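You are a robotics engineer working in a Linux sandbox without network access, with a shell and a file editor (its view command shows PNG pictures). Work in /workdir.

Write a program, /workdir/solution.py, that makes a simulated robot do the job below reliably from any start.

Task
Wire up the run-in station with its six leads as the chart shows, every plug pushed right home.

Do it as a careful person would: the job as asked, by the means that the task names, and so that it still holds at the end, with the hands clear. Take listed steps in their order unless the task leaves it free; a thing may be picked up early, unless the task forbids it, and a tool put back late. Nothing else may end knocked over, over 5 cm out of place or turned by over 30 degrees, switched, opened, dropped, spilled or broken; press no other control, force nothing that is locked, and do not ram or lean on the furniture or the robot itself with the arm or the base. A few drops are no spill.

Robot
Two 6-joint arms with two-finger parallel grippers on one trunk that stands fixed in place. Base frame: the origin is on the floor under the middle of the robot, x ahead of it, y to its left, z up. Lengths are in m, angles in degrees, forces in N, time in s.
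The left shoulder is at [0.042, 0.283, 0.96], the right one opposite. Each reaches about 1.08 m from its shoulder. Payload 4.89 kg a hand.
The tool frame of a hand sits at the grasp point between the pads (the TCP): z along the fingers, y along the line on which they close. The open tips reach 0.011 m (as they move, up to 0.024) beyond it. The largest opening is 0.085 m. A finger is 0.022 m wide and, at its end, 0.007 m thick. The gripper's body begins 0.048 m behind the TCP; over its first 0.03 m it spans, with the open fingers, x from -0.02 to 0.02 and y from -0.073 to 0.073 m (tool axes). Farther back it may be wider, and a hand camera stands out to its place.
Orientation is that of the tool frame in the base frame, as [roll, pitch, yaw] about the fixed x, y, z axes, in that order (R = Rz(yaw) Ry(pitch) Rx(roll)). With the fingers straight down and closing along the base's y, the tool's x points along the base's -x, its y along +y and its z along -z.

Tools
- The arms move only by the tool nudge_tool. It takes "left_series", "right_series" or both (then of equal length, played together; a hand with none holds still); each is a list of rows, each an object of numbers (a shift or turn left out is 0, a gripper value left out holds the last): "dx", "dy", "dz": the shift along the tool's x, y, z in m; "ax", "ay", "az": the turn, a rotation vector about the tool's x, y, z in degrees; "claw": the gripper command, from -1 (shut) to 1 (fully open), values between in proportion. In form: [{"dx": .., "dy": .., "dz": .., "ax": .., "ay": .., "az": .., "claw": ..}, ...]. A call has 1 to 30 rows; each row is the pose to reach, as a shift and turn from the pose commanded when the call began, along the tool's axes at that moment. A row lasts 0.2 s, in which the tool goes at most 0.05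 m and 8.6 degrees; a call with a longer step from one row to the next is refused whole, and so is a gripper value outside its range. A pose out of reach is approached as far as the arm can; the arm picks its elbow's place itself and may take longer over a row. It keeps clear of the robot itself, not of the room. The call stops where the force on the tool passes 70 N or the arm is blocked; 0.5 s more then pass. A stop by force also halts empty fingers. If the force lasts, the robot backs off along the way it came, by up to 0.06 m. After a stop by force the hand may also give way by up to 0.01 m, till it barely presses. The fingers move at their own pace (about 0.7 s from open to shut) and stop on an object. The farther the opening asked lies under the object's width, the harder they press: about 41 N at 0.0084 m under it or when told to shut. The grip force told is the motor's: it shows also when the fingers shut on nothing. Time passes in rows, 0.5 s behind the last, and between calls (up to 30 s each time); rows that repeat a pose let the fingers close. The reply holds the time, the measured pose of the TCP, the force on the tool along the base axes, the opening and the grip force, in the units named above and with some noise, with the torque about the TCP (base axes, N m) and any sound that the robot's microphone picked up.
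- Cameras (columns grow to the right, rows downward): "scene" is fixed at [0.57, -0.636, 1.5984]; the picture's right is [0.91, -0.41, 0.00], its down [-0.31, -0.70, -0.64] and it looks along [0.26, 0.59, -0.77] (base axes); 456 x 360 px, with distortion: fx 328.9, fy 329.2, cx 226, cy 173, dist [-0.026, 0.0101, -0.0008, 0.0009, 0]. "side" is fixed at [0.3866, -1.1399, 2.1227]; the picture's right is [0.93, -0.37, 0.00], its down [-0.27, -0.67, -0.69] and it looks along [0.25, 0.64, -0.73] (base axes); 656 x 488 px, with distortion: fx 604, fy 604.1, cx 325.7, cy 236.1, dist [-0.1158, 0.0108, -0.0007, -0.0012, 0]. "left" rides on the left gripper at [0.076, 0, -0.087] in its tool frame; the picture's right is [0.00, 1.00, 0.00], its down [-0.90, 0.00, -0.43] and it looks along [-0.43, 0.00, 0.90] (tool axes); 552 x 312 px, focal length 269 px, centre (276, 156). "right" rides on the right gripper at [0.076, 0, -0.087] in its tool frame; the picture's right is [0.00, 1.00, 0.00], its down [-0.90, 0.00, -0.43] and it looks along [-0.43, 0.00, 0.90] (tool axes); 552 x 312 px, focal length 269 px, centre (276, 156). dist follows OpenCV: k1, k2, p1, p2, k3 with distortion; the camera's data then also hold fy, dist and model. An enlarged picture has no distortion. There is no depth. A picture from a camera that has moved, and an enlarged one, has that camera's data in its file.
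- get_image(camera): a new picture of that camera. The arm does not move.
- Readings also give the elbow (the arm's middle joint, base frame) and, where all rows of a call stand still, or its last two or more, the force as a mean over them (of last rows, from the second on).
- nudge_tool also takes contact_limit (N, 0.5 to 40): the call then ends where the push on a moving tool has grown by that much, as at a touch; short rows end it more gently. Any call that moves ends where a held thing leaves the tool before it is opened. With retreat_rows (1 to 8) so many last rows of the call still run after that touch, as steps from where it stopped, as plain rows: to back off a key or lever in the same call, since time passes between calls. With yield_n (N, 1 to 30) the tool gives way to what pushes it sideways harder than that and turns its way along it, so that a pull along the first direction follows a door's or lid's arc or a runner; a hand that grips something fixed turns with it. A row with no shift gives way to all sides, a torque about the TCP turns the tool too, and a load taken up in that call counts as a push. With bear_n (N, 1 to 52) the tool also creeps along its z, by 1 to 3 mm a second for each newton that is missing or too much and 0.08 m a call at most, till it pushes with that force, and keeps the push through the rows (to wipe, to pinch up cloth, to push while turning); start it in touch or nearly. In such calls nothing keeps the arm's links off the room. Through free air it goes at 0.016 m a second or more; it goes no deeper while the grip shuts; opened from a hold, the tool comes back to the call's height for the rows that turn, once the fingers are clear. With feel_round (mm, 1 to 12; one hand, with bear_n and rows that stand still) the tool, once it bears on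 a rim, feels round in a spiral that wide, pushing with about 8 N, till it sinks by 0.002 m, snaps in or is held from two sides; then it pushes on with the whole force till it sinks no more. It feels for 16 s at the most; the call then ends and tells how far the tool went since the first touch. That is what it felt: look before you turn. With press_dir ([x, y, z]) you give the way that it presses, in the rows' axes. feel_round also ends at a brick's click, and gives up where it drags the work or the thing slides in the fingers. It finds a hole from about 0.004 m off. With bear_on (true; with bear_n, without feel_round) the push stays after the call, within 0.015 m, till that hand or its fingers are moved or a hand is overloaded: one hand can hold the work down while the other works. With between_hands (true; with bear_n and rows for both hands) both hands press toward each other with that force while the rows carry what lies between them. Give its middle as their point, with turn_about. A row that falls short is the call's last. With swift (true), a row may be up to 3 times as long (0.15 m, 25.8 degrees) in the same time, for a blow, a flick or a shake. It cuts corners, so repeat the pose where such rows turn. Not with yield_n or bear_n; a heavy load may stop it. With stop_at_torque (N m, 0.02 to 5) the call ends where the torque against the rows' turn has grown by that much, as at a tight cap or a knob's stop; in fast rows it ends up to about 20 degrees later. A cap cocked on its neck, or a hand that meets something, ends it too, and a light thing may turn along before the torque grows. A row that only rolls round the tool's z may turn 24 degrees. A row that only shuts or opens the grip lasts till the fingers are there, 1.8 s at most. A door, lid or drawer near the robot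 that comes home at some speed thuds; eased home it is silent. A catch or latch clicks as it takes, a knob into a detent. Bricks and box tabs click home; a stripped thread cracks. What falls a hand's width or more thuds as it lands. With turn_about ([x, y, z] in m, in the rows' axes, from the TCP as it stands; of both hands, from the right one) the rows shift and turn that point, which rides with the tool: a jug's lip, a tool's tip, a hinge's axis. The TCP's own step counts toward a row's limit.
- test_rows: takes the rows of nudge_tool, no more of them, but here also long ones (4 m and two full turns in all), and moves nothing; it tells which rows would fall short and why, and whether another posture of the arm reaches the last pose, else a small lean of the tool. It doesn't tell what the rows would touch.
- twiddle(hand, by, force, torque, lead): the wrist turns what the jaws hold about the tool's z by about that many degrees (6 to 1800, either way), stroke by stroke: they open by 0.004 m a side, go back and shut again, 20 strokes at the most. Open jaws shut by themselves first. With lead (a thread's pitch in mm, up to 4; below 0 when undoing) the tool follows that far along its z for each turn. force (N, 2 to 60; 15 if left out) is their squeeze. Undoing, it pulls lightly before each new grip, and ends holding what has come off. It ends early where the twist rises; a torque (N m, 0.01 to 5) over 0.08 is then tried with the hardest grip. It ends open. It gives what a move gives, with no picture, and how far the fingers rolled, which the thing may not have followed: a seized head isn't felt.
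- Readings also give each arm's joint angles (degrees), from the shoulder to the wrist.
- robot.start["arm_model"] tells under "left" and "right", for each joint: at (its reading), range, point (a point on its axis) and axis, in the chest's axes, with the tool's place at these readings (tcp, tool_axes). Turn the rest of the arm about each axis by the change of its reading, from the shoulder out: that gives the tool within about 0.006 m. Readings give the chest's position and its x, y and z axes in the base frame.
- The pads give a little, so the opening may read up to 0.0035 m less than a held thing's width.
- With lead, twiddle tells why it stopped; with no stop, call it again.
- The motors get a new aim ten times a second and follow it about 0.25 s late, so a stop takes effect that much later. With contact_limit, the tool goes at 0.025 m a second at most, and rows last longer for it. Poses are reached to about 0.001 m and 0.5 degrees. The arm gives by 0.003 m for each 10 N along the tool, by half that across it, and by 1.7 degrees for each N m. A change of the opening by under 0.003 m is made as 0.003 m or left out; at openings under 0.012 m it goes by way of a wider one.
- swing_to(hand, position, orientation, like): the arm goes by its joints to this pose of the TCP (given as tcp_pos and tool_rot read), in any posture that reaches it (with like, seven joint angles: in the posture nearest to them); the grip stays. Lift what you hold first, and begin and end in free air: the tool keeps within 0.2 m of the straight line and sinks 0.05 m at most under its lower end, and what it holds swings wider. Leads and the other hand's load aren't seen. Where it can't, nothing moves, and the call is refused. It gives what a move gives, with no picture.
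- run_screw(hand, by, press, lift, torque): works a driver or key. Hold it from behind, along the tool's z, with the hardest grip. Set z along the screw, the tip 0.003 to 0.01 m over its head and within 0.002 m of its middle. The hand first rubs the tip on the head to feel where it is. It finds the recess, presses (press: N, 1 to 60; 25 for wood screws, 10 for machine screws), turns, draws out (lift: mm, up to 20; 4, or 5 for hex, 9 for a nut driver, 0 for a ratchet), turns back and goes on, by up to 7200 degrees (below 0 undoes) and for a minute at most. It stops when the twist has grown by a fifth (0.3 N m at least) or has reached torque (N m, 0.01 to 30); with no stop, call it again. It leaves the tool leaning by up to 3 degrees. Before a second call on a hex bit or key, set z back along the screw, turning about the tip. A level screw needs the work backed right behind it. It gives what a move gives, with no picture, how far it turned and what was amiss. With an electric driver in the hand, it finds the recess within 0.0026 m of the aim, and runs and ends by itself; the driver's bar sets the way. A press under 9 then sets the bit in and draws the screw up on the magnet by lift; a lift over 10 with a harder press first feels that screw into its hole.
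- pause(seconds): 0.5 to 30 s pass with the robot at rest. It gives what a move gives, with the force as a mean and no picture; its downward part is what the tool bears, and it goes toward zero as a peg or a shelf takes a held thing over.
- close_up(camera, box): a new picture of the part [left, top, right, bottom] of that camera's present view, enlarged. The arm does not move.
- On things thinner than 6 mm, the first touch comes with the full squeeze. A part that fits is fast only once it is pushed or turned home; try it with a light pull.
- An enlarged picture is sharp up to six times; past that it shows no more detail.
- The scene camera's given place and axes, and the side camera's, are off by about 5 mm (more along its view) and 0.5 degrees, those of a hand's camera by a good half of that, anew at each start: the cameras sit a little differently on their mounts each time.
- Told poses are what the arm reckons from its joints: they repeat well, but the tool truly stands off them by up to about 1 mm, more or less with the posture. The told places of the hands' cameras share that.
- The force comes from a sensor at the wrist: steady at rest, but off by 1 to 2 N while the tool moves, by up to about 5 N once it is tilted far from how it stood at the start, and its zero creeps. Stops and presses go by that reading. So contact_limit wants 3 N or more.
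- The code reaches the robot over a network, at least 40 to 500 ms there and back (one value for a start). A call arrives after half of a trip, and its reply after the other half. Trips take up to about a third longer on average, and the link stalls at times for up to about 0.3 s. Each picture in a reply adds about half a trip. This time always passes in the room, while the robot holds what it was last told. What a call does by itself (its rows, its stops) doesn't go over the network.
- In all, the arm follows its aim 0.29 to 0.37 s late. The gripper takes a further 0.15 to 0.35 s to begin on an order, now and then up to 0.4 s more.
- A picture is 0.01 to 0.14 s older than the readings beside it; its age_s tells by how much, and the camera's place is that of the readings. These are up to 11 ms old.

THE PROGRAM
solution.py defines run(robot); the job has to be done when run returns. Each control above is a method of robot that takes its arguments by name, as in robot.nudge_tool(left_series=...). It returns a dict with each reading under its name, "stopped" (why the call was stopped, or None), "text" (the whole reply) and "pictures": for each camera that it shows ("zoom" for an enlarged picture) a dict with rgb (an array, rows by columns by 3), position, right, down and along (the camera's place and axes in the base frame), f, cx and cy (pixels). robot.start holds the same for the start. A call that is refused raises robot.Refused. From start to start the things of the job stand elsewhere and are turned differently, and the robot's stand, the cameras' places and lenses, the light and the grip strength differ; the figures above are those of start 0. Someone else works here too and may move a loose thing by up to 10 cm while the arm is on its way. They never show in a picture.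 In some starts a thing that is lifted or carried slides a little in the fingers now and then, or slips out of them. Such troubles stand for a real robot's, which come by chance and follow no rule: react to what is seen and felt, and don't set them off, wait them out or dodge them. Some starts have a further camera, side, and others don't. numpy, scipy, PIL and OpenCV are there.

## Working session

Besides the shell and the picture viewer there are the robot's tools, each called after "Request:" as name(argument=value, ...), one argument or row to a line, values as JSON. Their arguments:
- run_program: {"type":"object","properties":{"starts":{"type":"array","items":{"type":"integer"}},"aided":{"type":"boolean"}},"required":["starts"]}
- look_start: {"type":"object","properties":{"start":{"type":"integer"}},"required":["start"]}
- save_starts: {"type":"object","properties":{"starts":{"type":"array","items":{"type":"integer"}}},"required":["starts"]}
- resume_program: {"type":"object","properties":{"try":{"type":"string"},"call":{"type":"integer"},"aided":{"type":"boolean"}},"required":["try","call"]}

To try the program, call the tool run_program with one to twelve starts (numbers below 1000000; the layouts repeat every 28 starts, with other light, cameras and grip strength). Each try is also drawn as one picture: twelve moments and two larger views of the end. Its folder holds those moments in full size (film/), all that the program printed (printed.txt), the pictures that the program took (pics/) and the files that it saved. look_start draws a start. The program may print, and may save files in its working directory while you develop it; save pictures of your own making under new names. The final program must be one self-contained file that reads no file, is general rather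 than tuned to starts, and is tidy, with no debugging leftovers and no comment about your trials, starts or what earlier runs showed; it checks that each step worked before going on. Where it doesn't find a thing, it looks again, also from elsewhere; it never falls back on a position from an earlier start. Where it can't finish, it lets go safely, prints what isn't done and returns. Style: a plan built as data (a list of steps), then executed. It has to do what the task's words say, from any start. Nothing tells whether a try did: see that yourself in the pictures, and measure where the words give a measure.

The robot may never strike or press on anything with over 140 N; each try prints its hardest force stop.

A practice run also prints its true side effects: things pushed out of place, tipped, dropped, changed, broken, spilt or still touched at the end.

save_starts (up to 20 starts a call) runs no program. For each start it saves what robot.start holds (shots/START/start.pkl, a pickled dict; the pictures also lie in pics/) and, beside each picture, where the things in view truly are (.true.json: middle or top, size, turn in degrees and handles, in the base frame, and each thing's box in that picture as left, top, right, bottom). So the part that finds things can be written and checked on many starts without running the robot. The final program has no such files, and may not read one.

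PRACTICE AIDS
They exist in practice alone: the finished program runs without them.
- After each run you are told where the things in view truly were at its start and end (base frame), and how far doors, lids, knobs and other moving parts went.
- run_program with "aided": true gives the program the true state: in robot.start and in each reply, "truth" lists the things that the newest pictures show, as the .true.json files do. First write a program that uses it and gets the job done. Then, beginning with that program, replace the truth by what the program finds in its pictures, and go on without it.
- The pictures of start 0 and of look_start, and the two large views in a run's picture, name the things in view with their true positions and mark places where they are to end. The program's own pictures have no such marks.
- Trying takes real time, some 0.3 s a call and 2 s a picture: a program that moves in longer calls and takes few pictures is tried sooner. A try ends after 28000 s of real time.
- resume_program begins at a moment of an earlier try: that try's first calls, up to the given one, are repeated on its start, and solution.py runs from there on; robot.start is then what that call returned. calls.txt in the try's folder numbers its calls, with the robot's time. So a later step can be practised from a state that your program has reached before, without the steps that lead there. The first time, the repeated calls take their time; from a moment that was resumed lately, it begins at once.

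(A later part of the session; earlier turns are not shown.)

```bash
cd /workdir; cat src/5_setup.py src/6_leads.py
```

```text
# ------------------------------------------------------------- getting set up

# From where to look for the station: hand, place of the TCP (base frame), bearing.
LOOKOUTS = [(0, (0.64, 0.12), 0), (1, (0.64, -0.12), 0), (1, (0.45, -0.42), -45), (0, (0.45, 0.42), 45),
            (1, (0.50, -0.15), -15), (0, (0.50, 0.15), 15), (1, (0.15, -0.75), -85), (0, (0.15, 0.75), 85)]
# Views of the sockets for the left hand (mirrored for the right): y, yaw, tilt, elevation, distance.
SOCKET_VIEWS = [(0, 0, 35, 35, 0.25), (0, -25, 35, 35, 0.26), (0, 15, 20, 50, 0.24),
                (0.15, 0, 15, 40, 0.22), (0.31, 0, 35, 35, 0.27), (-0.28, -25, 35, 35, 0.27)]


def calibrate(hand):
    """Fit the station's pose, as this arm reckons it, to the sockets. Returns whether that worked."""
    views, pads = [], []
    for y, yaw, *stance in SOCKET_VIEWS:
        point = [0, y * hand.sign, SOCKET_HEIGHT]
        pose = aimed_at(point, yaw * hand.sign, *stance)
        if hand.spare(pose) < 0.01:
            continue
        hand.travel(pose, gap=FULL_GAP)
        views.append(hand.picture(point, 2))
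        if len(pads) < 2:
            own = hand.picture(transform(pose, [0.011, 0, -0.012]), 1.35)
            own.pose = CAMERA
            pads = [(own, point, pixel) for point, pixel in find_pads(own)]
        for span in (0.017, 0.005):
            sightings = []
            for view in views:
                view.pose = inverse(hand.station) @ view.told @ hand.mount
                found = [(socket, find_socket(view, socket, span)) for socket in SOCKETS if view.shows(mouth(socket))]
                sightings += [(view, mouth(socket), view.project(at)) for socket, at in found if at is not None]
            if len(sightings) < 3:
                return False
            hand.station, hand.mount, misses = adjust(hand.station, sightings, pads)
    return len(views) >= 3 and np.sum(misses < MM) >= 10


def locate_station(cell):
    """Find the station from high above, then by its sockets with every hand that reaches it."""
    for index, place, bearing in LOOKOUTS:
        scout = cell.both[index]
        cell.make_room(scout)
        cell.located = False
        for hand in cell.both:
            hand.station = np.eye(4)
        scout.move(frame([*place, 1.26], fingers_down(bearing, 7)), gap=FULL_GAP)
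        score, station = find_station(scout.picture(), bearing)
        if score < 0.55:
            continue
        cell.located = True
        for hand in (scout, cell.both[1 - index]):
            hand.station = station
            if calibrate(hand):
                cell.hands.append(hand)
                station = hand.station
        if cell.hands:
            return
    raise Setback("the station was not found")


# ----------------------------------------------------------- looking for plugs

# Stances of the camera: yaw, tilt, elevation, distance.
OVERHEAD = [(0, -8, 82, 0.43), (0, 0, 75, 0.42), (0, 10, 65, 0.42), (0, 20, 55, 0.42)]
NEARBY = [(yaw, tilt, elevation, distance)
          for yaw, tilt, elevation in ((55, 0, 68), (40, 10, 62), (20, 15, 58), (0, 15, 55),
                                       (-20, 15, 58), (-40, 10, 62), (-55, 0, 68))
          for distance in (0.24, 0.29)]
# Sweeps for loose plugs, tried in turn: the height they lie at, stances, x and the y of each picture.
SWEEPS = [(0.0, OVERHEAD, -0.12, (0.45, 0.15, -0.15, -0.45)),
          (0.0, OVERHEAD[2:], -0.12, (0.52, 0.27, 0.0, -0.27, -0.52)),
          (UNIT_HEIGHT, OVERHEAD, 0.05, (0.3, 0.0, -0.3))]
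LIKELY = 0.33           # the least score that counts as a plug
SURE = 0.55             # and the score that ends the search for it


def vacant(cell, lead):
    """The sockets that a lead still has to be plugged into, from left to right."""
    return sorted((s for s in SOCKETS if s.lead == lead and s not in cell.plugged), key=lambda s: -s.y)


def is_over_unit(plug):
    x, y = plug.pose[:2, 3]
    return any(-0.01 < x < min(unit.depth + 0.01, 0.14) and abs(y - unit.y) < unit.width / 2 + 0.012
               for unit in UNITS.values())


def points_off_table(plug):
    """Whether a lead that ran straight on from its plug would hang well over the table's edge."""
    return within_table(*transform(levelled(plug.pose), [-LEAD_LENGTH, 0, 0])[:2]) < -0.2


def leftness(plug):
    """Grows as a plug lies farther left, and as it points that way."""
    return plug.pose[1, 3] + 0.25 * plug.pose[1, 0]


def sweep(cell, leads, support, stances, x, places):
    """Take a row of pictures. Returns the plugs of some leads that show in them: (score, Plug)."""
    sightings = []
    for y in sorted(places, reverse=cell.both[1].parked):
        view = cell.look([x, y, support], stances, 1.4)
        if view is None:
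            continue
        for lead in leads:
            for score, plug in spot_plugs(view, lead, cell.plugged, support, [x, y], (0.54, 0.30)):
                score -= 0.3 * abs(plug.pose[1, 3] - y) + 0.15 * cell.tried(lead, "look", plug.pose, 0.02)
                if support == 0:
                    sightings.append((score - 0.3 * (within_table(*plug.pose[:2, 3]) < 0.015), plug))
                elif is_over_unit(plug) and not on_edge(plug):
                    sightings.append((score - 0.2 * (lead in PLAIN), plug))
    return sightings


def survey(cell):
    """Look for the loose plugs and allot them to the vacant sockets, a lead's left one to its left socket."""
    def best(lead, least):
        plugs = []
        for score, plug in sorted(sightings, key=lambda sighting: -sighting[0]):
            if plug.lead == lead and score > least and all(apart(plug.pose, p.pose) > 0.03 for p in plugs):
                plugs.append(plug)
        return sorted(plugs[:len(vacant(cell, lead))], key=leftness, reverse=True)

    sightings, cell.wing = [], 0
    for pictures in SWEEPS:
        wanted = [lead for lead in SHAPES if len(best(lead, SURE)) < len(vacant(cell, lead))]
        if wanted:
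            sightings += sweep(cell, wanted, *pictures)
    cell.loose = {}
    for lead in SHAPES:
        plugs, sockets = best(lead, LIKELY), vacant(cell, lead)
        note('survey', lead, [np.r_[p.pose[:3, 3] * 1e3, angles(p.pose)[0]].round().astype(int).tolist() for p in plugs])
        if len(plugs) == 1:
            sockets.sort(key=lambda socket: abs(socket.y - leftness(plugs[0])))
        cell.loose.update(zip(sockets, plugs))


def settle_on(views, plug):
    """Fit a roughly known plug to some views, however it may have rolled. Returns it and the misfit."""
    fits = []
    for roll in (0,) if SHAPES[plug.lead].round else (0, 90, 45, -45):
        start = laid(plug.lead, plug.pose[:3, 3], angles(plug.pose)[0], roll, support_of(plug))
        fitted, misfit = fit_plug(views, start, (0.004, 0.004, 0.003, 0.1 if SHAPES[plug.lead].round else 8, 5, 10))
        fits.append((fitted, misfit + (0.015 if roll else 0)))
    return min(fits, key=lambda fit: fit[1])


def examine(cell, socket):
    """Look at a socket's plug from two sides. Returns it as it lies now, and the views."""
    plug, views, seen = cell.loose[socket], [], False
    for side in (1, -1, 1):
        place = plug.pose[:3, 3]
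        if len(views) == 2 and (views[0].shows(place, 45) or not seen):
            break
        view = cell.look(place, [(side * yaw, *rest) for yaw, *rest in NEARBY], 2)
        if view is None:
            cell.failures.append((plug.lead, "look", plug.pose))
            raise Setback(f"the {plug.lead} plug is out of sight")
        views = views[-1:] + [view]
        found = spot_plugs(view, plug.lead, cell.plugged, support_of(plug), place, (0.14, 0.14))
        if found and found[0][0] > LIKELY:
            plug, seen = found[0][1], True
    fitted, misfit = settle_on(views, plug)
    note('examined', plug.lead, fitted.pose[:3, 3] * 1e3, angles(fitted.pose), seen, round(misfit, 2))
    if not seen or misfit > 0.36 or (support_of(fitted) and not is_over_unit(fitted)):
        cell.failures.append((plug.lead, "look", plug.pose))
        raise Setback(f"the {plug.lead} plug is no longer where it was")
    if points_off_table(fitted) and not points_off_table(cell.loose[socket]) and partner(socket) not in cell.plugged:
        raise Setback(f"the {plug.lead} lead may have slid over the table's edge")
    cell.loose[socket] = fitted
    return fitted, views


def crowding(views, plug, pose, half_length, widths, heights, among=SHAPES):
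    """How many square mm of a strip on either side of a pose's x axis other leads run through."""
    along, across = np.arange(-half_length, half_length, 1.5 * MM), np.arange(*widths, 1.5 * MM)
    grid = np.stack(np.meshgrid(along, np.r_[across, -across], 0, indexing="ij"), -1).reshape(-1, 1, 3)
    points = transform(pose, grid) * [1, 1, 0] + np.outer(np.add(heights, support_of(plug)), [0, 0, 1])
    leads = [lead for lead in among if lead != plug.lead and not (support_of(plug) and lead in PLAIN)]
    shown = np.ones((len(leads),) + points.shape[:2])
    for view in views:
        pixels = view.project(points)
        metal = painted(view, [transform(plug.pose, plug_parts(plug.lead)[2])], 3)
        blind = sample(metal | (unit_mask(view) & (support_of(plug) == 0)), pixels)
        for layer, lead in zip(shown, leads):
            np.minimum(layer, sample(lead_maps(view)[lead], pixels) * ~blind, out=layer)
    return 2.25 * np.sum((shown > 0.5).any((0, 2)))


def covering(views, plug, among=SHAPES):
    """How many square mm of a plug other leads lie over."""
    shape = SHAPES[plug.lead]
    heights = [shape.height + CABLE / 2, 0.02]
    return crowding(views, plug, levelled(plug.pose), 0.024, (0, shape.width / 2), heights, among)


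def trace_cable(view, plug, plugged):
    """Follow a plug's cable over the table. Returns a pose every 5 mm, with x toward the plug."""
    sheet = level_sheet([-0.12, plug.pose[1, 3], CABLE / 2], (0.7, 0.36), MM)
    image = blur(view.flatten(sheet, loose_map(view, plug.lead, plugged)), 1.2)
    place = transform(plug.pose, [-SHAPES[plug.lead].length / 2 - RELIEF, 0, 0]) * [1, 1, 0] + [0, 0, CABLE / 2]
    heading, bends, poses = angles(plug.pose)[0], np.arange(-40, 41, 4), []
    while len(poses) < 70:
        rays = np.array([-turn(heading + bend)[:, 0] for bend in bends])
        ahead = place + rays[:, None] * np.arange(3, 24)[:, None] * MM
        scores = sample(image, sheet.pixel(ahead)).mean(1) - 0.002 * np.abs(bends)
        if scores.max() < 0.15:
            break
        heading += bends[scores.argmax()]
        place = place + 5 * MM * rays[scores.argmax()]
        poses.append(frame(place, turn(heading)))
    return poses


def leash(cell, socket):
    """Where the other end of a plug's lead is (x, y), and how far from there the plug may be carried."""
    place = cell.loose[socket].pose[:2, 3]
    other = partner(socket)
    if other in cell.plugged:
        return mouth(other)[:2], max(SPAN, np.linalg.norm(place - mouth(other)[:2]))
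    end = cell.loose.get(other, cell.loose[socket]).pose[:2, 3]
    return end, max(SPAN, np.linalg.norm(place - end) + 0.04)


def free_places(cell, socket, view):
    """Places on the table to lay a plug down at, near it and clear of the leads; the best first.

    Places come late at which the plug would spring forward again (back along its cable), the lead would
    loop and roll it over (near its other end), or the cable would bow out over the table's edge.
    """
    plug = cell.loose[socket]
    sheet = level_sheet([-0.13, plug.pose[1, 3], CABLE], (0.5, 0.34), 2 * MM)
    afar = np.linalg.norm(sheet.points()[..., :2] - plug.pose[:2, 3], axis=-1) > 0.1
    taken = np.any([(view.flatten(sheet, loose_map(view, lead, cell.plugged)) > 0.45) & (afar | (lead != plug.lead))
                    for lead in SHAPES], 0)
    room = cv2.distanceTransform(np.uint8(~taken), cv2.DIST_L2, 3) * 2
    side = SHAPES[plug.lead].width / 2 + 0.010
    outline = np.array(list(product(np.linspace(-0.028, 0.024, 14), np.linspace(-side, side, 9), [0])))
    middles = np.array(list(product(np.arange(-0.21, -0.075, 0.005),
                                    np.clip(plug.pose[1, 3], -0.43, 0.43) + np.arange(-0.16, 0.161, 0.01),
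                                    [SHAPES[plug.lead].height / 2])))
    shifts = middles[:, :2] - plug.pose[:2, 3]
    way = np.linalg.norm(shifts, axis=1)
    end, span = leash(cell, socket)
    known = cell.plugged | set(cell.loose)
    stretch = np.linalg.norm(middles[:, :2] - end, axis=1)
    heading = pointing(socket) * np.clip((pointing(socket) * angles(plug.pose)[0] + 90) % 360 - 90, 0, 100)
    effort = (100 * np.maximum(way, 0.06 - way) + 400 * np.maximum(0, -shifts @ turn(heading)[:2, 0])
              + 1000 * np.maximum(0, stretch - span) + 150 * np.maximum(0, 0.3 - stretch) * (partner(socket) in known)
              + 150 * np.maximum(0, -0.18 - middles[:, 0]))
    for lead, kind, pose in cell.failures:
        if (lead, kind) == (plug.lead, "lay"):
            effort += 12 * (np.linalg.norm(middles[:, :2] - pose[:2, 3], axis=1) < 0.025)
    places = []
    for yaw in {90, *(max(0, abs(heading) - swing) for swing in (0, 25, 50))}:
        rotation = turn(pointing(socket) * yaw)
        free = sample(room, sheet.pixel(middles[:, None] + outline @ rotation.T))
        overhang = np.maximum(0, TABLE_EDGE + 0.06 - middles[:, 0] + BOW * rotation[0, 0])
        costs = (effort + 60 * (free < 2).mean(1) + 2 * np.maximum(0, 10 - free.min(1)) + 0.2 * abs(yaw - abs(heading))
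                 + overhang * (200 if partner(socket) in cell.plugged else 600))
        places += [(cost, frame(middle, rotation)) for cost, middle in zip(costs, middles)]
    return [pose for _, pose in sorted(places, key=lambda place: place[0])]


def standing_out(cell, socket):
    """How far the plug stands out of its seat in a socket; None if it is not there."""
    for yaw in (0, 30, -30):
        plug = Plug(socket.lead, seated(socket))
        view = cell.look(plug.pose[:3, 3], [(yaw, 0, 74, 0.22), (yaw, 10, 66, 0.24), (yaw, 20, 56, 0.26)], 3)
        if view is None:
            continue
        plug, misfit = fit_plug([view], plug, (0.006, 0.0007, 0.0002, 0.1, 0.5, 1), "seated")
        note('standing out', socket.name, (plug.pose[:3, 3] - seated(socket)[:3, 3]) * 1e3, round(misfit, 2))
        if misfit < 0.35:
            return seated(socket)[0, 3] - plug.pose[0, 3]
    return None
```

```bash
cd /workdir; cat src/7_moves.py
```

```text
# ------------------------------------------------------ taking hold of a lead

# A way to take a lead: the hand, the tool's pose with the fingertips down on the support,
# and the opening to come down with.
Grip = namedtuple("Grip", "hand pose gap")

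NOSE = 0.007            # from a plug's front to the pads, when it is held for plugging in
PLAY = 0.0025           # between a plug and each pad, as the fingers come and go
CARRY_HEIGHT = 0.075
TUG = 9                 # the pull at which a lead counts as caught
GIVE = 0.00027          # how far the arm gives, for each newton against the plug
ASKEW = 32              # the roll from which a plug has to be laid flat


def reaching(point, rotation, gap, support):
    """The tool pose whose axis runs through a point and whose fingertips are just down on a support."""
    pose = frame(point, rotation)
    return pose @ frame([0, 0, (support - lowest(pose, gap)) / rotation[2, 2]])


def raised(pose, height):
    return shifted(pose, [0, 0, height])


def roll_of(plug):
    return (angles(plug.pose)[2] + 90) % 180 - 90


def way_down_is_free(cell, pose, gap):
    boxes = obstacles(cell.plugged)
    return all(clearance(raised(pose, height), gap, boxes, 0.005) > 0.003 for height in (0.004, 0.025, 0.05, 0.08))


def pad_place(plug):
    """The place on a plug's axis, levelled, at which the pads take it for plugging in."""
    return levelled(plug.pose) @ frame([SHAPES[plug.lead].length / 2 - NOSE - PAD_WIDTH / 2, 0, 0])


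def plugging_pose(plug, tilt):
    gap = SHAPES[plug.lead].width + 2 * PLAY
    return reaching(pad_place(plug)[:3, 3], fingers_down(angles(plug.pose)[0], tilt), gap, support_of(plug))


def plugging_grip(cell, plug, socket):
    """A grip with which a plug can be taken where it lies and pushed into a socket; else None."""
    gap = max(SHAPES[plug.lead].width, girth(plug)[0]) + 2 * PLAY
    for tilt in (10, 5, 15, 20, 25, 30):
        pose = plugging_pose(plug, tilt)
        home = seated(socket) @ inverse(levelled(plug.pose)) @ pose
        hands = cell.able([pose, raised(pose, 0.08), home, raised(home, 0.05), shifted(home, [-0.08, 0, 0.06])])
        if hands and way_down_is_free(cell, pose, gap) and clearance(home, gap, obstacles(cell.plugged), 0.005) > MM:
            return Grip(hands[0], pose, gap)
    return None


def lifting_grip(cell, pose, width, support):
    """A grip, as upright as may be, about a place on a lead that runs along the pose's x; else None."""
    gap = max(width + 2 * PLAY, 0.015)
    yaw = (angles(pose)[0] + 90) % 180 - 90
    for tilt, about in product((0, 10, 20), (0, 180)):
        tool = reaching(pose[:3, 3], fingers_down(yaw + about, tilt), gap, support)
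        hands = cell.able([tool, raised(tool, 0.08)])
        if hands and way_down_is_free(cell, tool, gap):
            return Grip(hands[0], tool, gap)
    return None


def hover(grip, plug):
    """Bring the fingers over a plug and check on it once more. Returns the grip and the plug, corrected."""
    hand = grip.hand
    hand.travel(raised(grip.pose, 0.08), gap=grip.gap, settle=0)
    hand.move(raised(grip.pose, 0.03), stride=0.02, settle=2)
    seen, misfit = fit_plug([hand.picture(plug.pose[:3, 3], 2)], plug, (0.002, 0.003, 0.0003, 0.3, 0.3, 4))
    note('hover', plug.lead, between(plug.pose, seen.pose) * [1e3, 1e3, 1e3, 1, 1, 1], round(misfit, 2))
    if misfit > 0.42 or apart(seen.pose, plug.pose) > 0.006:
        raise Setback(f"the {plug.lead} plug has moved")
    change = levelled(seen.pose) @ inverse(levelled(plug.pose))
    change[2, 3] = 0
    return grip._replace(pose=change @ grip.pose), seen


def touch_down(hand, pose, height):
    """Lower the hand by way of a height above a pose till it touches. Returns how far above the pose that is."""
    if not hand.move(raised(pose, height), stride=0.005, settle=0, contact_limit=7):
        hand.move(raised(pose, -0.004), stride=0.002, contact_limit=4)
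    return hand.pose[2, 3] - pose[2, 3]


def brush_aside(grip):
    """Spread the fingers on the cables they have landed on, to clear the way down."""
    hand, boxes = grip.hand, obstacles(grip.hand.cell.plugged)
    for gap in grip.gap + np.array([0.028, 0.02, 0.012]):
        pose = raised(hand.pose, fingertip(gap) - fingertip(grip.gap) - MM)
        if clearance(pose, gap, boxes, 0.005) > MM:
            hand.nudge([pose] * 5, gap=gap)
            break
    hand.shift([0, 0, 0.014], stride=0.007, settle=0)
    hand.set_gap(grip.gap)


def come_down(grip, top, highest):
    """Lower the fingers about a lead, from its top to at least the highest touch that will do."""
    touch = touch_down(grip.hand, grip.pose, top)
    if highest < touch < 0.016:
        brush_aside(grip)
        note('brushed', round(touch * 1e3, 1))
        touch = touch_down(grip.hand, grip.pose, top)
    note('touch', round(touch * 1e3, 1), round(highest * 1e3, 1))
    if touch > highest:
        raise Setback("something lies under the fingers")


def shut(hand, lead, least, most):
    """Shut the fingers on a lead, just above where they touched.

    Returns whether the opening ends within limits; if not, the hand lets go again.
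    """
    gap = hand.gap
    hand.nudge([raised(hand.pose, 0.7 * MM)] * 2)
    hand.set_gap(0)
    note('closed', round(hand.gap * 1e3, 1), hand.reading('gripper_force'))
    if least < hand.gap < most:
        hand.holding = lead
        return True
    hand.set_gap(gap)
    hand.shift([0, 0, 0.08], stride=0.015, settle=0)
    return False


def carry(hand, *goals):
    """Move a held lead through some poses, gently enough to notice if it catches or slips out.

    A lead that has caught is slackened, and is pulled a little harder the next time.
    """
    start, gap, tries = hand.pose, hand.gap, hand.cell.tries
    stopped = hand.move(*goals, stride=0.03, contact_limit=min(TUG + 4 * tries[hand.holding, "tug"], 2 * TUG))
    if hand.gap < 0.6 * gap:
        raise Setback(f"the {hand.holding} lead slipped out of the fingers")
    if stopped or not hand.is_at(goals[-1]):
        tries[hand.holding, "tug"] += 1
        back = start[:3, 3] - hand.pose[:3, 3]
        hand.shift(back * [1, 1, 0] * 0.04 / max(np.linalg.norm(back), 0.04), stride=0.015, contact_limit=TUG)
        raise Setback(f"the {hand.holding} lead could not be carried all the way")


def carry_to(hand, goal, *onward):
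    """Lift a held lead over the others, carry it to above a pose and on through further poses."""
    height = max(CARRY_HEIGHT, lowest(hand.pose, hand.gap) + 0.02)
    carry(hand, raised(hand.pose, height - lowest(hand.pose, hand.gap)))
    carry(hand, *hand.way_to(raised(goal, height - lowest(goal, hand.gap)), 0.03), *onward)


def hoist_to(hand, goal):
    """Lift a held lead till it hangs free, bring it in over the table and pay it out down to above a pose."""
    start, back = hand.pose, np.sign(hand.pose[1, 3] - goal[1, 3])
    for way, tilt in product((0.45, 0.35, 0.25, 0.15), (45, 75)):
        top = frame(goal[:3, 3] + [0, back * way, LEAD_LENGTH + 0.03], turn(pitch=-tilt) @ start[:3, :3])
        brink = shifted(top, [TABLE_EDGE - top[0, 3], 0, 0])
        poses = course(start, brink, 0.05, 8) + course(top, goal, 0.05, 8) + [top]
        if all(hand.spare(pose) > 0.005 for pose in poses):
            carry(hand, raised(start, 0.08), brink, top)
            hand.cell.call("pause", seconds=3)
            carry(hand, raised(goal, 0.1))
            return
    raise Setback(f"the {hand.holding} lead cannot be lifted far enough")


def let_go(hand, play=PLAY):
    """Open the fingers a little and draw them clear."""
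    hand.set_gap(max(hand.gap + 2 * play, 0.013))
    hand.holding = None
    hand.move(hand.pose @ frame([0, 0, -0.02]), raised(hand.pose @ frame([0, 0, -0.03]), 0.05), stride=0.015, settle=0)


def lay_down(hand, play=PLAY):
    """Lower a held lead on to what lies below it and let go."""
    height = lowest(hand.pose, hand.gap)
    touch_down(hand, raised(hand.pose, -height), min(0.014, height))
    hand.nudge([raised(hand.pose, MM + play * abs(hand.pose[2, 1]))] * 2)
    let_go(hand, play)


def recover(hand):
    """After a setback: lay down what the hand holds, clear of the units, and lift the hand."""
    height = lowest(hand.pose, hand.gap)
    if hand.holding:
        if hand.gap > CABLE / 2 and height > 0.016 and not UNIT_HEIGHT - 2 * MM < height < UNIT_HEIGHT + 0.006:
            hand.shift([min(0, -0.09 - hand.pose[0, 3]), 0, 0], stride=0.01, contact_limit=2 * TUG)
            lay_down(hand, 4 * PLAY)
        else:
            let_go(hand)
    elif height < 0.08:
        hand.shift([0, 0, 0.09 - height], stride=0.015)


# ------------------------------------------------------------ setting plugs free

REPEAT = {"body": 15, "cable": 15, "rake": 6}       # how much less a way promises each time it has been tried


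def raking_pose(cell, place, half_width):
    """Where shut fingers can come down behind a part of a lead near the units, or else on it: (hand, pose)."""
    boxes = obstacles(cell.plugged)
    for tilt, lean, back in product((8, 20, 35, 50), (0, -15, 15, -30, 30), (0, 3 * MM, 6 * MM)):
        pose = reaching([0, place[1], 0], fingers_down(0, tilt, lean), 0, 0)
        x, _, z = transform(pose, hand_surface(0.0)).T
        heel, front = x[z < MM].min(), x[z < UNIT_HEIGHT + 0.004].max()
        pose = shifted(pose, [min(place[0] + half_width + 0.003 - heel, -0.002 - front) - back, 0, 0])
        way = [pose, raised(pose, 0.012), shifted(pose, [-0.03, 0, 0]), shifted(pose, [-0.06, 0, 0])]
        hands = cell.able(way + [shifted(pose, [-0.04, 0, 0.09])])
        if hands and all(clearance(p, 0, boxes, 0.005) > 0.0015 for p in way):
            return hands[0], pose
    return None


def rake(plug, hand, pose):
    """Draw a plug away from the units with the shut fingers. Returns where it should lie then."""
    top = plug.pose[2, 3] + girth(plug)[1] / 2
    above = raised(pose, top + 0.010)
    hand.travel(shifted(above, [-0.04, 0, 0.06]), gap=0, settle=0)
    blocked = hand.move(shifted(above, [-0.02, 0, 0]), above, stride=0.015, contact_limit=8)
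    touch = top + 0.010 if blocked else touch_down(hand, pose, top + 0.006)
    note('rake', plug.lead, round(touch * 1e3, 1), pose[:3, 3] * 1e3)
    if touch > top + 0.006:
        hand.move(shifted(above, [-0.04, 0, 0.01]), stride=0.015)
        raise Setback("something is in the fingers' way")
    stroke = max(0.075 + plug.pose[0, 3], 0.02)
    start = raised(hand.pose, -1.5 * MM if touch > 1.5 * MM else MM)
    hand.move(start, shifted(start, [-stroke - 0.005, 0, 0]), stride=0.005, contact_limit=20)
    hand.move(raised(hand.pose, 0.02), shifted(hand.pose, [-0.02, 0, 0.08]), stride=0.02, settle=0)
    return plug._replace(pose=shifted(plug.pose, [-stroke, 0, 0]))


def move_aside(cell, socket, grip, places, leans, bring):
    """Carry a held lead so that its plug comes to lie at the first of some places that will do.

    The hand lays it down with one of some leans. Returns where the plug should lie then.
    """
    plug, hand = cell.loose[socket], grip.hand
    held = inverse(levelled(plug.pose)) @ grip.pose

    def goals():
        for place, lean in product(places, leans):
            goal = place @ frame(rotation=turn(roll=lean)) @ held
            goal = raised(goal, -lowest(goal, grip.gap))
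            if (goal[0, 3] > -0.23 and hand in cell.able([goal, raised(goal, 0.08)])
                    and way_down_is_free(cell, goal, grip.gap)):
                yield place, goal

    choices = list(islice(goals(), 150))
    if not choices:
        raise Setback(f"there is no room for the {plug.lead} plug")
    handy = (choice for choice in choices if plugging_grip(cell, plug._replace(pose=choice[0]), socket))
    place, goal = next(handy, None) or min(choices, key=lambda choice: abs(choice[0][1, 3] - socket.y))
    note('move aside', plug.lead, plug.pose[:3, 3] * 1e3, place[:3, 3] * 1e3, angles(place)[0].round(), leans)
    cell.failures.append((plug.lead, "lay", place))
    bring(hand, goal)
    lay_down(hand)
    return plug._replace(pose=place)


def ways_to_free(cell, plug, views, cable):
    """The ways in which a plug could be moved: (cost, kind, place, grip or stroke)."""
    (width, height), support = girth(plug), support_of(plug)
    ways = []
    for along in (-0.003, 0.003, -0.010, 0.010, -0.017, 0.017):
        pose = levelled(plug.pose) @ frame([along, 0, 0])
        grip = lifting_grip(cell, pose, width, support)
        if grip:
            top = plug.pose[2, 3] - support + height / 2
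            over = crowding(views[:2], plug, pose, 0.013, (0, 0.35 * width), [top + CABLE / 2])
            beside = crowding(views[:2], plug, pose, 0.013, (width / 2, grip.gap / 2 + 0.008), [0.002, 0.01, 0.02])
            ways.append((2 * over + 0.1 * beside + 700 * abs(along), "body", pose, grip))
    for index, pose in list(enumerate(cable))[2::3]:
        grip = lifting_grip(cell, pose, CABLE, 0)
        if grip:
            shown = [view for view in views[:2] if view.shows(pose[:3, 3], 40)] or views[2:]
            beside = crowding(shown, plug, pose, 0.014, (0, grip.gap / 2 + 0.008), [0.002, 0.01, 0.02])
            ways.append((25 + 1.2 * index + beside + abs(roll_of(plug)) / 2, "cable", pose, grip))
    if support == 0 and plug.pose[0, 3] > -0.075:
        shape = SHAPES[plug.lead]
        neck = levelled(plug.pose) @ frame([-shape.length / 2 - 2 * RELIEF, 0, 0])
        far = transform(plug.pose, np.vstack(plug_parts(plug.lead)))[:, 0].max()
        would_roll = shape.round and far > -0.027
        for cost, pose, half_width in ((100 if would_roll else 45, plug.pose, far - plug.pose[0, 3]), (50, neck, CABLE)):
            stroke = raking_pose(cell, pose[:3, 3], half_width)
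            ways += [(cost, "rake", pose, stroke)] if stroke else []
    return ways


def set_free(cell, socket, views, places=None, bring=carry_to):
    """Bring a socket's plug to a better place, or to one of some given places, in the most promising way.

    Returns whether it was carried there; if not, it has only been raked away from the units.
    """
    plug = cell.loose[socket]
    shape, support = SHAPES[plug.lead], support_of(plug)
    overhead = cell.look([-0.12, np.clip(plug.pose[1, 3], -0.45, 0.45), 0], OVERHEAD, 1.4)
    if overhead is None:
        raise Setback(f"the {plug.lead} plug is out of sight")
    cable = trace_cable(overhead, plug, cell.plugged) if support == 0 else []
    ways = [(cost + REPEAT[kind] * cell.tries[socket, kind] + 25 * cell.tried(plug.lead, kind, place, 0.008), kind, place, way)
            for cost, kind, place, way in ways_to_free(cell, plug, views + [overhead], cable)]
    if not ways:
        cell.failures.append((plug.lead, "look", plug.pose))
        raise Setback(f"the {plug.lead} plug cannot be got at")
    note('ways', [(round(w[0]), w[1]) for w in sorted(ways, key=lambda w: w[0])[:5]])
    _, kind, place, way = min(ways, key=lambda way: way[0])
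    cell.tries[socket, kind] += kind == "rake" or not places
    cell.failures.append((plug.lead, kind, place))
    if kind == "rake":
        cell.loose[socket] = rake(plug, *way)
        return False
    if kind == "body":
        way, plug = hover(way, plug)
        cell.loose[socket] = plug
        height = girth(plug)[1] if abs(roll_of(plug)) > 20 else shape.height
        middle = max(plug.pose[2, 3] - support - 1.5 * MM, height / 2)
        come_down(way, middle + height / 2 + 0.007, middle + (0 if shape.round else height / 2 - 0.003))
        limits = shape.height - 0.003, shape.width + 0.0028
    else:
        way.hand.travel(raised(way.pose, 0.08), gap=way.gap, settle=0)
        way.hand.move(raised(way.pose, 0.03), stride=0.02, settle=0)
        come_down(way, 0.011, 0.002)
        limits = 0.0005, CABLE + 0.002
    if not shut(way.hand, plug.lead, *limits):
        raise Setback("the fingers did not shut on the lead alone")
    leans = (0,)
    if kind == "body" and not shape.round and way.hand.gap < 0.7 * shape.width + 0.3 * shape.height:
        # The plug is on its edge: it is tipped back, and if it springs up again, the other way round.
        leans = (-1) ** (cell.tries[socket, "lean"] + (roll_of(plug) > 0)) * np.array([55, -55])
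        cell.tries[socket, "lean"] += 1
    cell.loose[socket] = move_aside(cell, socket, way, places or free_places(cell, socket, overhead), leans, bring)
    return True


# ------------------------------------------------------------------ plugging in

FLUSH = 0.002           # how far a plug that is home may seem to stand out


def pick_up(grip, plug):
    """Take a plug deep between the pads. Returns its pose in the tool frame, or None if something is in their way."""
    hand, shape = grip.hand, SHAPES[plug.lead]
    grip, plug = hover(grip, plug)
    touch = touch_down(hand, grip.pose, girth(plug)[1] + 0.004)
    note('touch', round(touch * 1e3, 1))
    if touch > 0.002:
        hand.move(raised(grip.pose, 0.08), stride=0.02, settle=0)
        return None
    if not shut(hand, plug.lead, shape.width - 0.002, shape.width + 0.002):
        return None
    lying = levelled(plug.pose)
    lying[2, 3] = max(support_of(plug) + shape.height / 2, lying[2, 3] - 2 * MM) + np.clip(touch, -MM, MM)
    held = inverse(hand.pose) @ lying
    return frame(held[:3, 3] * [1, 0, 1], turn(pitch=np.degrees(np.arcsin(held[2, 0])) - 180))


def waiting_pose(held, socket):
    """The tool's pose before a socket at which its camera sees the held plug against the table."""
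    height = 0.05
    eye = transform(inverse(held), CAMERA[:3, 3]) - [SHAPES[socket.lead].length / 2 + SHAPES[socket.lead].tip, 0, 0]
    back = SHAPES[socket.lead].tip + 0.012 - height * eye[0] / eye[2]
    return shifted(seated(socket), [-back, 0, height - SOCKET_HEIGHT]) @ inverse(held)


def check_hold(hand, held, socket, poorest):
    """See how a plug lies in the fingers by now, unless the fit is too poor. Returns its pose in the tool frame."""
    shape = SHAPES[socket.lead]
    plug = Plug(socket.lead, hand.pose @ held)
    doubt = (0.002, 0.0005, 0.0008, 0.1 if shape.round else 5, 8, 0.7)
    seen, misfit = fit_plug([hand.picture(plug.pose[:3, 3], 3)], plug, doubt, "held")
    *shift, roll, pitch, _ = between(plug.pose, seen.pose)
    note('in hand', plug.lead, between(plug.pose, seen.pose) * [1e3, 1e3, 1e3, 1, 1, 1], round(misfit, 2), held[:3, 3] * 1e3, round(angles(held)[1], 1))
    if misfit > 0.5:
        raise Setback(f"the {plug.lead} plug lies badly in the fingers")
    if misfit > poorest:
        return held
    # One view tells shift and pitch only roughly, and the outline leans the pitch one way: small ones are ignored.
    pitch += -2.5 if plug.lead in PLAIN else 2.5
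    slid, tipped = np.linalg.norm(shift) > 0.004, not -8 < pitch < 3.5
    return held @ twist(np.r_[np.multiply(shift, slid), roll, pitch * tipped, 0])


def aim(hand, held, socket):
    """Bring a held plug in front of its socket by the hand's camera. Returns the tool's pose for it to be home."""
    tip = SHAPES[socket.lead].tip
    home = seated(socket) @ inverse(held)
    if clearance(home, hand.gap, obstacles(hand.cell.plugged), 0.005) < -MM:
        raise Setback(f"the {socket.lead} plug lies badly in the fingers")
    carry(hand, shifted(home, [-tip - 0.03, 0, 0.012]), shifted(home, [-tip - 0.02, 0, 0]))
    seen = find_socket(hand.picture(mouth(socket), 3), socket, 0.004)
    note('socket', socket.name, None if seen is None else (seen - mouth(socket)) * 1e3)
    return home if seen is None else shifted(home, seen - mouth(socket))


def steady_force(hand):
    hand.nudge([hand.pose] * 2)
    return hand.force


def relax(hand, zero):
    """Give way till the held plug bears no load."""
    for _ in range(2):
        load = steady_force(hand) - zero
        if np.linalg.norm(load) < 3:
            break
        hand.nudge([shifted(hand.pose, GIVE * load * [1, 0.6, 0.6])] * 2)


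def is_held_by_socket(hand):
    """Whether the plug resists a small step to the side."""
    start = hand.pose
    stopped = hand.shift([0, 0.004, 0], stride=0.001, contact_limit=4)
    hand.move(start)
    note('captive', bool(stopped))
    return bool(stopped)


def enter(hand, home, socket, zero):
    """Lead the tip into the socket, feeling for it if it meets the rim. Returns whether it went in."""
    def is_in():
        depth, *across = hand.pose[:3, 3] - home[:3, 3] + [SHAPES[socket.lead].tip, 0, 0]
        if depth > 0.003 and np.linalg.norm(across) < 0.003:
            return True
        relax(hand, zero)
        return is_held_by_socket(hand)

    hand.move(shifted(home, [0.002, 0, 0]), stride=0.0012, contact_limit=12)
    note('entered', round((hand.pose[0, 3] - home[0, 3] + SHAPES[socket.lead].tip) * 1e3, 1), (hand.pose[:3, 3] - home[:3, 3]) * 1e3, hand.cell.snaps)
    if is_in():
        return True
    hand.nudge([hand.pose] * 2, bear_n=12, feel_round=4, press_dir=hand.pose[0, :3].tolist())
    note('felt', round((hand.pose[0, 3] - home[0, 3] + SHAPES[socket.lead].tip) * 1e3, 1), (hand.pose[:3, 3] - home[:3, 3]) * 1e3, hand.force, hand.cell.snaps)
    return is_in()


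def press_home(hand, zero, farthest, snaps):
    """Push straight on, harder if no snap is heard, and after a snap lightly once more."""
    def press(force, stride):
        missing = force - (zero[0] - hand.force[0])
        way = farthest - hand.pose[0, 3] + GIVE * missing
        if missing > 3 and way > 0:
            hand.shift([way, 0, 0], stride=stride, contact_limit=float(min(missing, 40)))
        note('pressed', force, round((farthest - hand.pose[0, 3]) * 1e3, 1), hand.force - zero, hand.cell.snaps - snaps)

    for force, stride in ((26, 0.0012), (46, 0.0025)):
        if hand.cell.snaps == snaps:
            press(force, stride)
    if hand.cell.snaps > snaps:
        press(18, 0.0012)
    relax(hand, zero)


def insert(cell, hand, held, socket):
    """Carry a held plug to its socket, push it home and let go."""
    carry_to(hand, waiting_pose(held, socket), waiting_pose(held, socket))
    for poorest in (0.25, 0.4, 0.4):
        held = check_hold(hand, held, socket, poorest)
        home = aim(hand, held, socket)
        carry(hand, shifted(home, [-SHAPES[socket.lead].tip - 0.005, 0, 0]))
        zero, snaps = steady_force(hand), cell.snaps
        if enter(hand, home, socket, zero):
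            press_home(hand, zero, home[0, 3] + 0.003, snaps)
            note('seated', (inverse(hand.pose) @ seated(socket))[:3, 3] * 1e3, (hand.pose[:3, 3] - home[:3, 3]) * 1e3)
            if cell.snaps > snaps or is_held_by_socket(hand):
                break
        hand.move(shifted(hand.pose, [-0.025, 0, 0]), waiting_pose(held, socket), stride=0.01)
    else:
        raise Setback(f"the {socket.lead} plug did not find {socket.name}")
    cell.plugged.add(socket)
    (cell.pressed if cell.snaps > snaps else cell.doubtful).add(socket)
    let_go(hand)


def push_from_behind(cell, socket, out):
    """Shut the fingers behind a plug that stands out of its socket, and push it home by its shoulders."""
    gap, boxes = 0.016, obstacles(cell.plugged - {socket})
    place = mouth(socket) - [SHAPES[socket.lead].length + max(out, 0) + 0.003 + PAD_WIDTH / 2, 0, 0]
    for tilt in (0, 5, 10, 15, 20):
        pose = reaching(place, fingers_down(0, tilt), gap, SOCKET_HEIGHT - 0.005)
        home = shifted(pose, [max(out, 0) + 0.003, 0, 0])
        hands = cell.able([home, raised(pose, 0.06)])
        if hands and clearance(home, gap, boxes, 0.005) > 2 * MM:
            break
    else:
        raise Setback(f"the plug in {socket.name} cannot be got at")
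    hand = hands[0]
    hand.travel(raised(pose, 0.06), gap=gap, settle=0)
    if hand.move(pose, stride=0.01, contact_limit=6):
        raise Setback("something lies under the fingers")
    zero = steady_force(hand)
    hand.set_gap(0)
    note('from behind', socket.name, round(hand.gap * 1e3, 1))
    there = hand.gap > CABLE
    if there:
        press_home(hand, zero, home[0, 3] + 0.002, cell.snaps)
    let_go(hand)
    return there
```

```bash
cd /workdir; cat src/8_plan.py dev/hook.py build.sh dev/steps.py dev/state.py; cat /tmp/r.py
```

```text
# -------------------------------------------------------------------- the plan

Step = namedtuple("Step", "action socket")
ROUNDS = 40
SEARCHES = 3            # rounds that may go by with nothing found to do
LANES = (-0.18, -0.135, -0.09)
CLEAN = 12              # square mm of other leads that may show where the fingers go


def hemmed_in(cell, plug):
    """Whether a plug lies where the fingers cannot come down about it."""
    return support_of(plug) > 0 or not way_down_is_free(cell, plugging_pose(plug, 10), SHAPES[plug.lead].width + 0.007)


def lies_ready(plug, views, tries):
    """Whether a plug lies flat on its support, with no other lead on it or beside it.

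    The more often the robot has tried to set it free, the more it leaves to the fingers' touch.
    """
    side = SHAPES[plug.lead].width / 2
    beside = crowding(views, plug, pad_place(plug), 0.014, (side, side + PLAY + 0.008), [0.002, 0.01, 0.02])
    over = covering(views, plug)
    lifted = plug.pose[2, 3] - support_of(plug) - girth(plug)[1] / 2
    note('crowding', beside, over, round(lifted * 1e3, 1))
    clean = over <= CLEAN * (1 + tries) and beside <= CLEAN * 4 ** tries
    return clean and abs(roll_of(plug)) < ASKEW and lifted < 0.0025 * (1 + tries)


def lane_places(cell, socket):
    """Places farther out for a lead's outer plug, on a lane of its own; the best first.

    With the plug at the best one, the lead's other end lies on its own side of the driver.
    """
    plug, side = cell.loose[socket], outward(socket)
    taken = [cell.loose[other].pose[0, 3] for other in cell.loose
             if other != socket and outward(other) == side and other in cell.hauled]
    lane = max(LANES, key=lambda x: min([0.03] + [abs(x - other) for other in taken]))
    if side * plug.pose[1, 0] < -0.3:
        return []
    farthest = min(abs(partner(socket).y) + LEAD_LENGTH - 0.005, TABLE_END - 0.072)
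    places = [laid(plug.lead, (lane, side * far), side * 90, 0, 0).pose
              for far in np.arange(farthest, side * plug.pose[1, 3] + 0.04, -0.02)]
    return [place for place in places if cell.able([frame(place[:3, 3] + [0, 0, 0.1], fingers_down(side * 90))])]


def haul(cell, socket):
    """Draw a lead outward by its outer plug, so that it no longer overlaps the leads of the other side."""
    for _ in range(5):
        _, views = examine(cell, socket)
        places = lane_places(cell, socket)
        if not places or set_free(cell, socket, views, places):
            cell.hauled.add(socket)
            return
    raise Setback(f"the {socket.lead} plug stays hemmed in")


def retrieve(cell, socket):
    """Lift a lead that hangs over the table's edge, and lay it out along the table."""
    plug, views = examine(cell, socket)
    cell.wing = -np.sign(plug.pose[1, 3])
    places = [laid(plug.lead, (LANES[-1], cell.wing * far), cell.wing * 90, 0, 0).pose
              for far in np.arange(0.45, 0, -0.02)]
    set_free(cell, socket, views, places, hoist_to)


def draw_out(cell, socket):
    """Get a socket's plug away from the units."""
    for _ in range(6):
        plug, views = examine(cell, socket)
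        if not hemmed_in(cell, plug):
            return
        set_free(cell, socket, views)
    raise Setback(f"the {socket.lead} plug stays hemmed in")


def connect(cell, socket):
    """Take a socket's plug, after setting it free of the other leads if need be, and push it in.

    A plug that lies under a lead whose turn is still to come is left for later, once.
    """
    row = DRIVER_SOCKETS if socket in DRIVER_SOCKETS else UNIT_SOCKETS
    waiting = [other.lead for other in row if other in cell.loose and not cell.tries[other, connect]]
    for _ in range(4):
        plug, views = examine(cell, socket)
        if cell.tries[socket, connect] == 1 and covering(views, plug, waiting) > 5 * CLEAN:
            note('deferred', socket.name, covering(views, plug, waiting))
            return
        grip = plugging_grip(cell, plug, socket)
        if grip and lies_ready(plug, views, cell.tries[socket, "body"] + cell.tries[socket, "cable"]):
            held = pick_up(grip, plug)
            if held is not None:
                insert(cell, grip.hand, held, socket)
                if len(cell.plugged) == len(SOCKETS):
                    cell.doubtful |= cell.plugged
                return
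        set_free(cell, socket, views)
    raise Setback(f"the {socket.lead} plug stays entangled")


def check(cell, socket):
    """See that a socket's plug is right home, and push it once more if it may not be."""
    out = standing_out(cell, socket)
    while out is not None and (out > FLUSH or socket not in cell.pressed) and cell.tries[socket, "push"] < 3:
        cell.tries[socket, "push"] += 1
        out = standing_out(cell, socket) if push_from_behind(cell, socket, out) else None
        cell.pressed.add(socket)
    cell.doubtful.discard(socket)
    cell.proud.discard(socket)
    if out is None:
        cell.plugged.discard(socket)
        cell.pressed.discard(socket)
    elif out > FLUSH or socket not in cell.pressed:
        cell.proud.add(socket)


def would_cover(socket, other):
    """Whether the lead from one of the driver's sockets runs out past another one of its side, or is that one's."""
    return outward(socket) == outward(other) and outward(socket) * (other.y - socket.y) >= 0


def in_order(cell, sockets):
    """Sockets in such an order that a lead is not laid over a plug that is still to be taken."""
    left, order = list(sockets), []

    def cost(socket):
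        low, high = sorted((socket.y, partner(socket).y))
        reach = min(cell.loose[socket].pose[0, 3], -0.11) - 0.04
        places = [cell.loose[other].pose[:2, 3] for other in left if other != socket]
        buried = sum(1 if x > reach else 0.6 for x, y in places if low - 0.03 < y < high + 0.03)
        nested = abs(socket.y) * (1 if socket in UNIT_SOCKETS else -1)
        other_hand = bool(order) and outward(order[-1]) != outward(socket)
        return buried + nested + 0.3 * other_hand + 1.5 * cell.tries[socket, connect]

    while left:
        order.append(min(left, key=cost))
        left.remove(order[-1])
    return order


def make_plan(cell):
    """List the steps of the first stage that has any due.

    The leads are first drawn apart to their sides, then plugged into the driver, then into the units.
    A lead that was dragged back by another is drawn out again once that one is plugged in.
    """
    def due(action, sockets):
        return [socket for socket in sockets if cell.tries[socket, action] < 3]

    if cell.doubtful:
        return [Step(check, socket) for socket in sorted(cell.doubtful, key=lambda socket: (outward(socket), socket.y))]
    survey(cell)
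    loose = dict(sorted(cell.loose.items(), key=lambda item: (outward(item[0]), item[1].pose[0, 3])))
    short = due(haul, [socket for socket in loose if socket in UNIT_SOCKETS and partner(socket) not in cell.plugged
                       and lane_places(cell, socket)])
    next_up = due(connect, [socket for socket in loose if socket in DRIVER_SOCKETS]) or list(loose)
    unhindered = [socket for socket in next_up if not any(would_cover(socket, partner(other)) for other in short)]
    hanging = [socket for socket in loose if partner(socket) not in cell.plugged | set(loose)
               and points_off_table(loose[socket])]
    hemmed = [socket for socket in (unhindered if cell.plugged else next_up) if hemmed_in(cell, loose[socket])]
    stages = [(retrieve, due(retrieve, hanging)),
              (draw_out, due(draw_out, [socket for socket in loose if support_of(loose[socket]) > 0])),
              (haul, [socket for socket in short if socket not in cell.hauled]),
              (draw_out, due(draw_out, hemmed)),
              (connect, in_order(cell, unhindered)),
              (haul, short)]
    return next(([Step(action, socket) for socket in sockets] for action, sockets in stages if sockets), [])


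def execute(cell, steps):
    """Carry out steps till one of them casts doubt on a plug."""
    for step in steps:
        cell.tries[step.socket, step.action] += 1
        cell.wing = outward(step.socket)
        note('STEP', step.action.__name__, step.socket.name, cell.reply['clock'])
        step.action(cell, step.socket)
        if cell.doubtful and step.action is not check:
            return


def attempt(action, *arguments):
    """Do something. Returns whether it went through without a setback."""
    try:
        action(*arguments)
    except Setback as setback:
        note('SETBACK', setback)
        return False
    return True


def do_round(cell):
    """Plan and execute one stage. If nothing is found to do, the next search starts with an open mind."""
    steps = make_plan(cell)
    if not steps:
        cell.idle += 1
        cell.failures.clear()
    execute(cell, steps)


def run(robot):
    cell = Cell(robot)
    if attempt(locate_station, cell):
        for _ in range(ROUNDS):
            if (len(cell.plugged) == len(SOCKETS) and not cell.doubtful) or cell.idle == SEARCHES:
                break
            if not attempt(do_round, cell):
                for hand in cell.hands:
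                    attempt(recover, hand)
    for hand in cell.both:
        attempt(hand.park)
    undone = [socket for socket in SOCKETS if socket not in cell.plugged - cell.doubtful - cell.proud]
    for socket in undone:
        print(f"Not done: the {socket.lead} lead is not home in {socket.name}.")
    if not undone:
        print("All twelve plugs are home.")


# ---- development logging (not part of the final program)
import pickle as _pickle, sys as _sys, time as _time
_LOG = open('views.pkl', 'wb')
_picture = Hand.picture
def _logged(self, point=None, zoom=1.0):
    view = _picture(self, point, zoom)
    f = _sys._getframe(1); names = []
    while f is not None and len(names) < 3: names.append(f.f_code.co_name); f = f.f_back
    truth = [dict(t, pose=inverse(self.station) @ frame(t['centre'], turn(t['yaw'] + 90))) for t in self.cell.reply.get('truth') or [] if 'plug' in t['name']]
    d = dict(view.__dict__, rgb=cv2.imencode('.png', view.rgb)[1], tag='<'.join(names), side=self.side, truth=truth, point=point,
             station=self.station, mount=self.mount, clock=self.cell.reply['clock'], plugged=[s.name for s in self.cell.plugged], call=_N[0])
    _pickle.dump(d, _LOG); _LOG.flush(); view.index = _N[1]; _N[1] += 1
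    return view
Hand.picture = _logged
_N = [0, 0]
_call = Cell.call
_CALLS = open('moves.txt', 'w')
def _counted(self, tool, **a):
    r = _call(self, tool, **a); _N[0] += 1
    if tool not in ('close_up', 'get_image'):
        h = self.both[int('right_series' in a)]; p = h.pose
        f = _sys._getframe(1); names = []
        while f is not None and len(names) < 2:
            if f.f_code.co_name not in ('nudge', 'move', 'shift'): names.append(f.f_code.co_name)
            f = f.f_back
        extra = [l[:90] for l in r['text'].split('\n') if not l.startswith(('left', 'right', 'chest', 'clock'))]
        print(_N[0], r['clock'], h.side[0], '<'.join(names), np.round(p[:3, 3] * 1e3, 1), np.round(angles(p @ inverse(frame(rotation=fingers_down()))), 1), 'F', np.round(h.force, 1), 'g', round(h.gap * 1e3, 1), h.reading('gripper_force'), *extra, file=_CALLS, flush=True)
    return r
Cell.call = _counted
np.set_printoptions(precision=1, suppress=True, linewidth=200)
_NOTES = open('notes.txt', 'w')
def note(*a): print(_N[0], f'v{_N[1]}', *a, file=_NOTES, flush=True)
_STAT = Counter()
_note = note
def note(*a):
    _note(*a); _STAT[a[0]] += 1
    if a[0] == 'SETBACK': _STAT['why'] = (_STAT['why'] or []) + [str(a[1])[:34]]
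_make_plan = make_plan
_CELL = []
def make_plan(cell):
    _CELL[:] = [cell]; _STAT['rounds'] += 1
    if _STAT['SETBACK'] >= 11 or cell.reply['clock'] > 3000 or _STAT['rounds'] > 24: return []
    return _make_plan(cell)
_run = run
def run(robot):
    _run(robot)
    cell = _CELL[0]
    print('t', round(cell.reply['clock']), 'snaps', cell.snaps, {k: _STAT[k] for k in ('rake', 'move aside', 'felt', 'brushed', 'from behind', 'deferred', 'SETBACK') if _STAT[k]})
#!/bin/sh
cd /workdir && cat src/*.py dev/hook.py "$@" > solution.py && python -m py_compile solution.py && rm -rf __pycache__
import sys,glob,re
for d in sorted(sum([glob.glob(f'/workdir/runs/{a}*') for a in sys.argv[1:]],[])):
    out=[]
    for l in open(d+'/notes.txt'):
        w=l.split()
        if w[2]=='STEP':
            if w[3]!='check': out.append(('|' if w[3]=='connect' else '|>' if w[3]=='haul' else '|~')+''.join(x[:4] if x!='DRIVER' else '' for x in w[4:-1]).lower()[:6]+('*' if w[4]=='DRIVER' else ''))
        elif w[2]=='rake': out.append('r')
        elif w[2]=='ways': out.append(re.findall(r"'(\w)",l)[0].replace('r',''))
        elif w[2]=='felt': out.append('f')
        elif w[2]=='deferred': out.append('D')
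        elif w[2]=='from': out.append('P')
        elif w[2]=='SETBACK': out.append(f" <{w[0]} {' '.join(w[3:]).replace('the ','')[:32]}> ")
    print(d.split('start')[1],''.join(out))
# prints code that restores the calibration of a run: python state.py RUN
from lib import *
V=load(sys.argv[1]); S={}
for v in V:
    if 'calibrate' not in v.tag and 'locate' not in v.tag: S[v.side]=(v.station.tolist(),v.mount.tolist())
tone=[v.tone for v in V if v.tone is not None][-1].tolist()
print(f'''
def restore(robot, plugged=()):
    cell = Cell(robot); cell.located = True; S = {S!r}
    for h in cell.both:
        if h.side in S:
            h.station, h.mount = map(np.array, S[h.side]); cell.hands.append(h); h.tones = [np.array({tone})]
        else: h.station = np.array(list(S.values())[0][0])
    cell.plugged = {{s for s in SOCKETS if s.name in plugged}}; cell.pressed = set(cell.plugged)
    return cell
def true(cell, lead, near):
    h = cell.hands[0]
    T = [inverse(h.station) @ frame(t['centre'], turn(t['yaw'] + 90)) for t in cell.reply.get('truth') or [] if t['name'] == lead + ' lead plug']
    if not T: return None
    T = min(T, key=lambda p: np.linalg.norm(p[:2, 3] - near[:2])); return np.r_[T[:3, 3] * 1e3, angles(T)[0]]
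''')

def restore(robot, plugged=()):
    cell = Cell(robot); cell.located = True; S = {'right': ([[0.9999999277992917, 0.00038000185767158494, 0.0, 0.8882848708805265], [-0.0003800018576715867, 0.9999999277992919, 0.0, 0.04934168460439174], [0.0, 0.0, 0.9999999999999998, 0.7401918338117213], [0.0, 0.0, 0.0, 1.0]], [[0.999995297634188, 0.0009593352271846097, 0.0029127968404201554, -0.0014758550957076626], [-0.000961655557877642, 0.9999992213556823, 0.0007953028462511644, 0.0008969716062501039], [-0.002912031610350758, -0.0007981002137168086, 0.9999954415435849, -0.0009045890124469017], [0.0, 0.0, 0.0, 1.0]]), 'left': ([[0.9999996011898397, -0.0008930958302701954, 0.0, 0.88901165433057], [0.0008930958302701953, 0.9999996011898399, 0.0, 0.05126325164085794], [0.0, 0.0, 0.9999999999999998, 0.7407424957112283], [0.0, 0.0, 0.0, 1.0]], [[0.9999996558780544, 0.0007539459376981619, -0.00034613479458243056, 4.873301567080956e-05], [-0.000753040539291001, 0.9999963144259804, 0.0026084601591854603, 0.001456986717383084], [0.00034810015681768975, -0.002608198608024695, 0.9999965380571585, 0.0009279046385844978], [0.0, 0.0, 0.0, 1.0]])}
    for h in cell.both:
        if h.side in S:
            h.station, h.mount = map(np.array, S[h.side]); cell.hands.append(h); h.tones = [np.array([4.912719249725342, 0.1257946491241455, 0.23464751243591309])]
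        else: h.station = np.array(list(S.values())[0][0])
    cell.plugged = {s for s in SOCKETS if s.name in plugged}; cell.pressed = set(cell.plugged)
    return cell
def true(cell, lead, near):
    h = cell.hands[0]
    T = [inverse(h.station) @ frame(t['centre'], turn(t['yaw'] + 90)) for t in cell.reply.get('truth') or [] if t['name'] == lead + ' lead plug']
    if not T: return None
    T = min(T, key=lambda p: np.linalg.norm(p[:2, 3] - near[:2])); return np.r_[T[:3, 3] * 1e3, angles(T)[0]]

def locate_station(cell):
    c = restore(cell.robot, ("DRIVER POWER", "DRIVER SCAN", "DRIVER OUT 2"))
    for h, g in zip(cell.both, c.both):
        h.station, h.mount, h.tones = g.station, g.mount, g.tones
        if g in c.hands: cell.hands.append(h)
    cell.located = True; cell.plugged = c.plugged; cell.pressed = c.pressed; cell.hauled = set(UNIT_SOCKETS)
ROUNDS = 2
```

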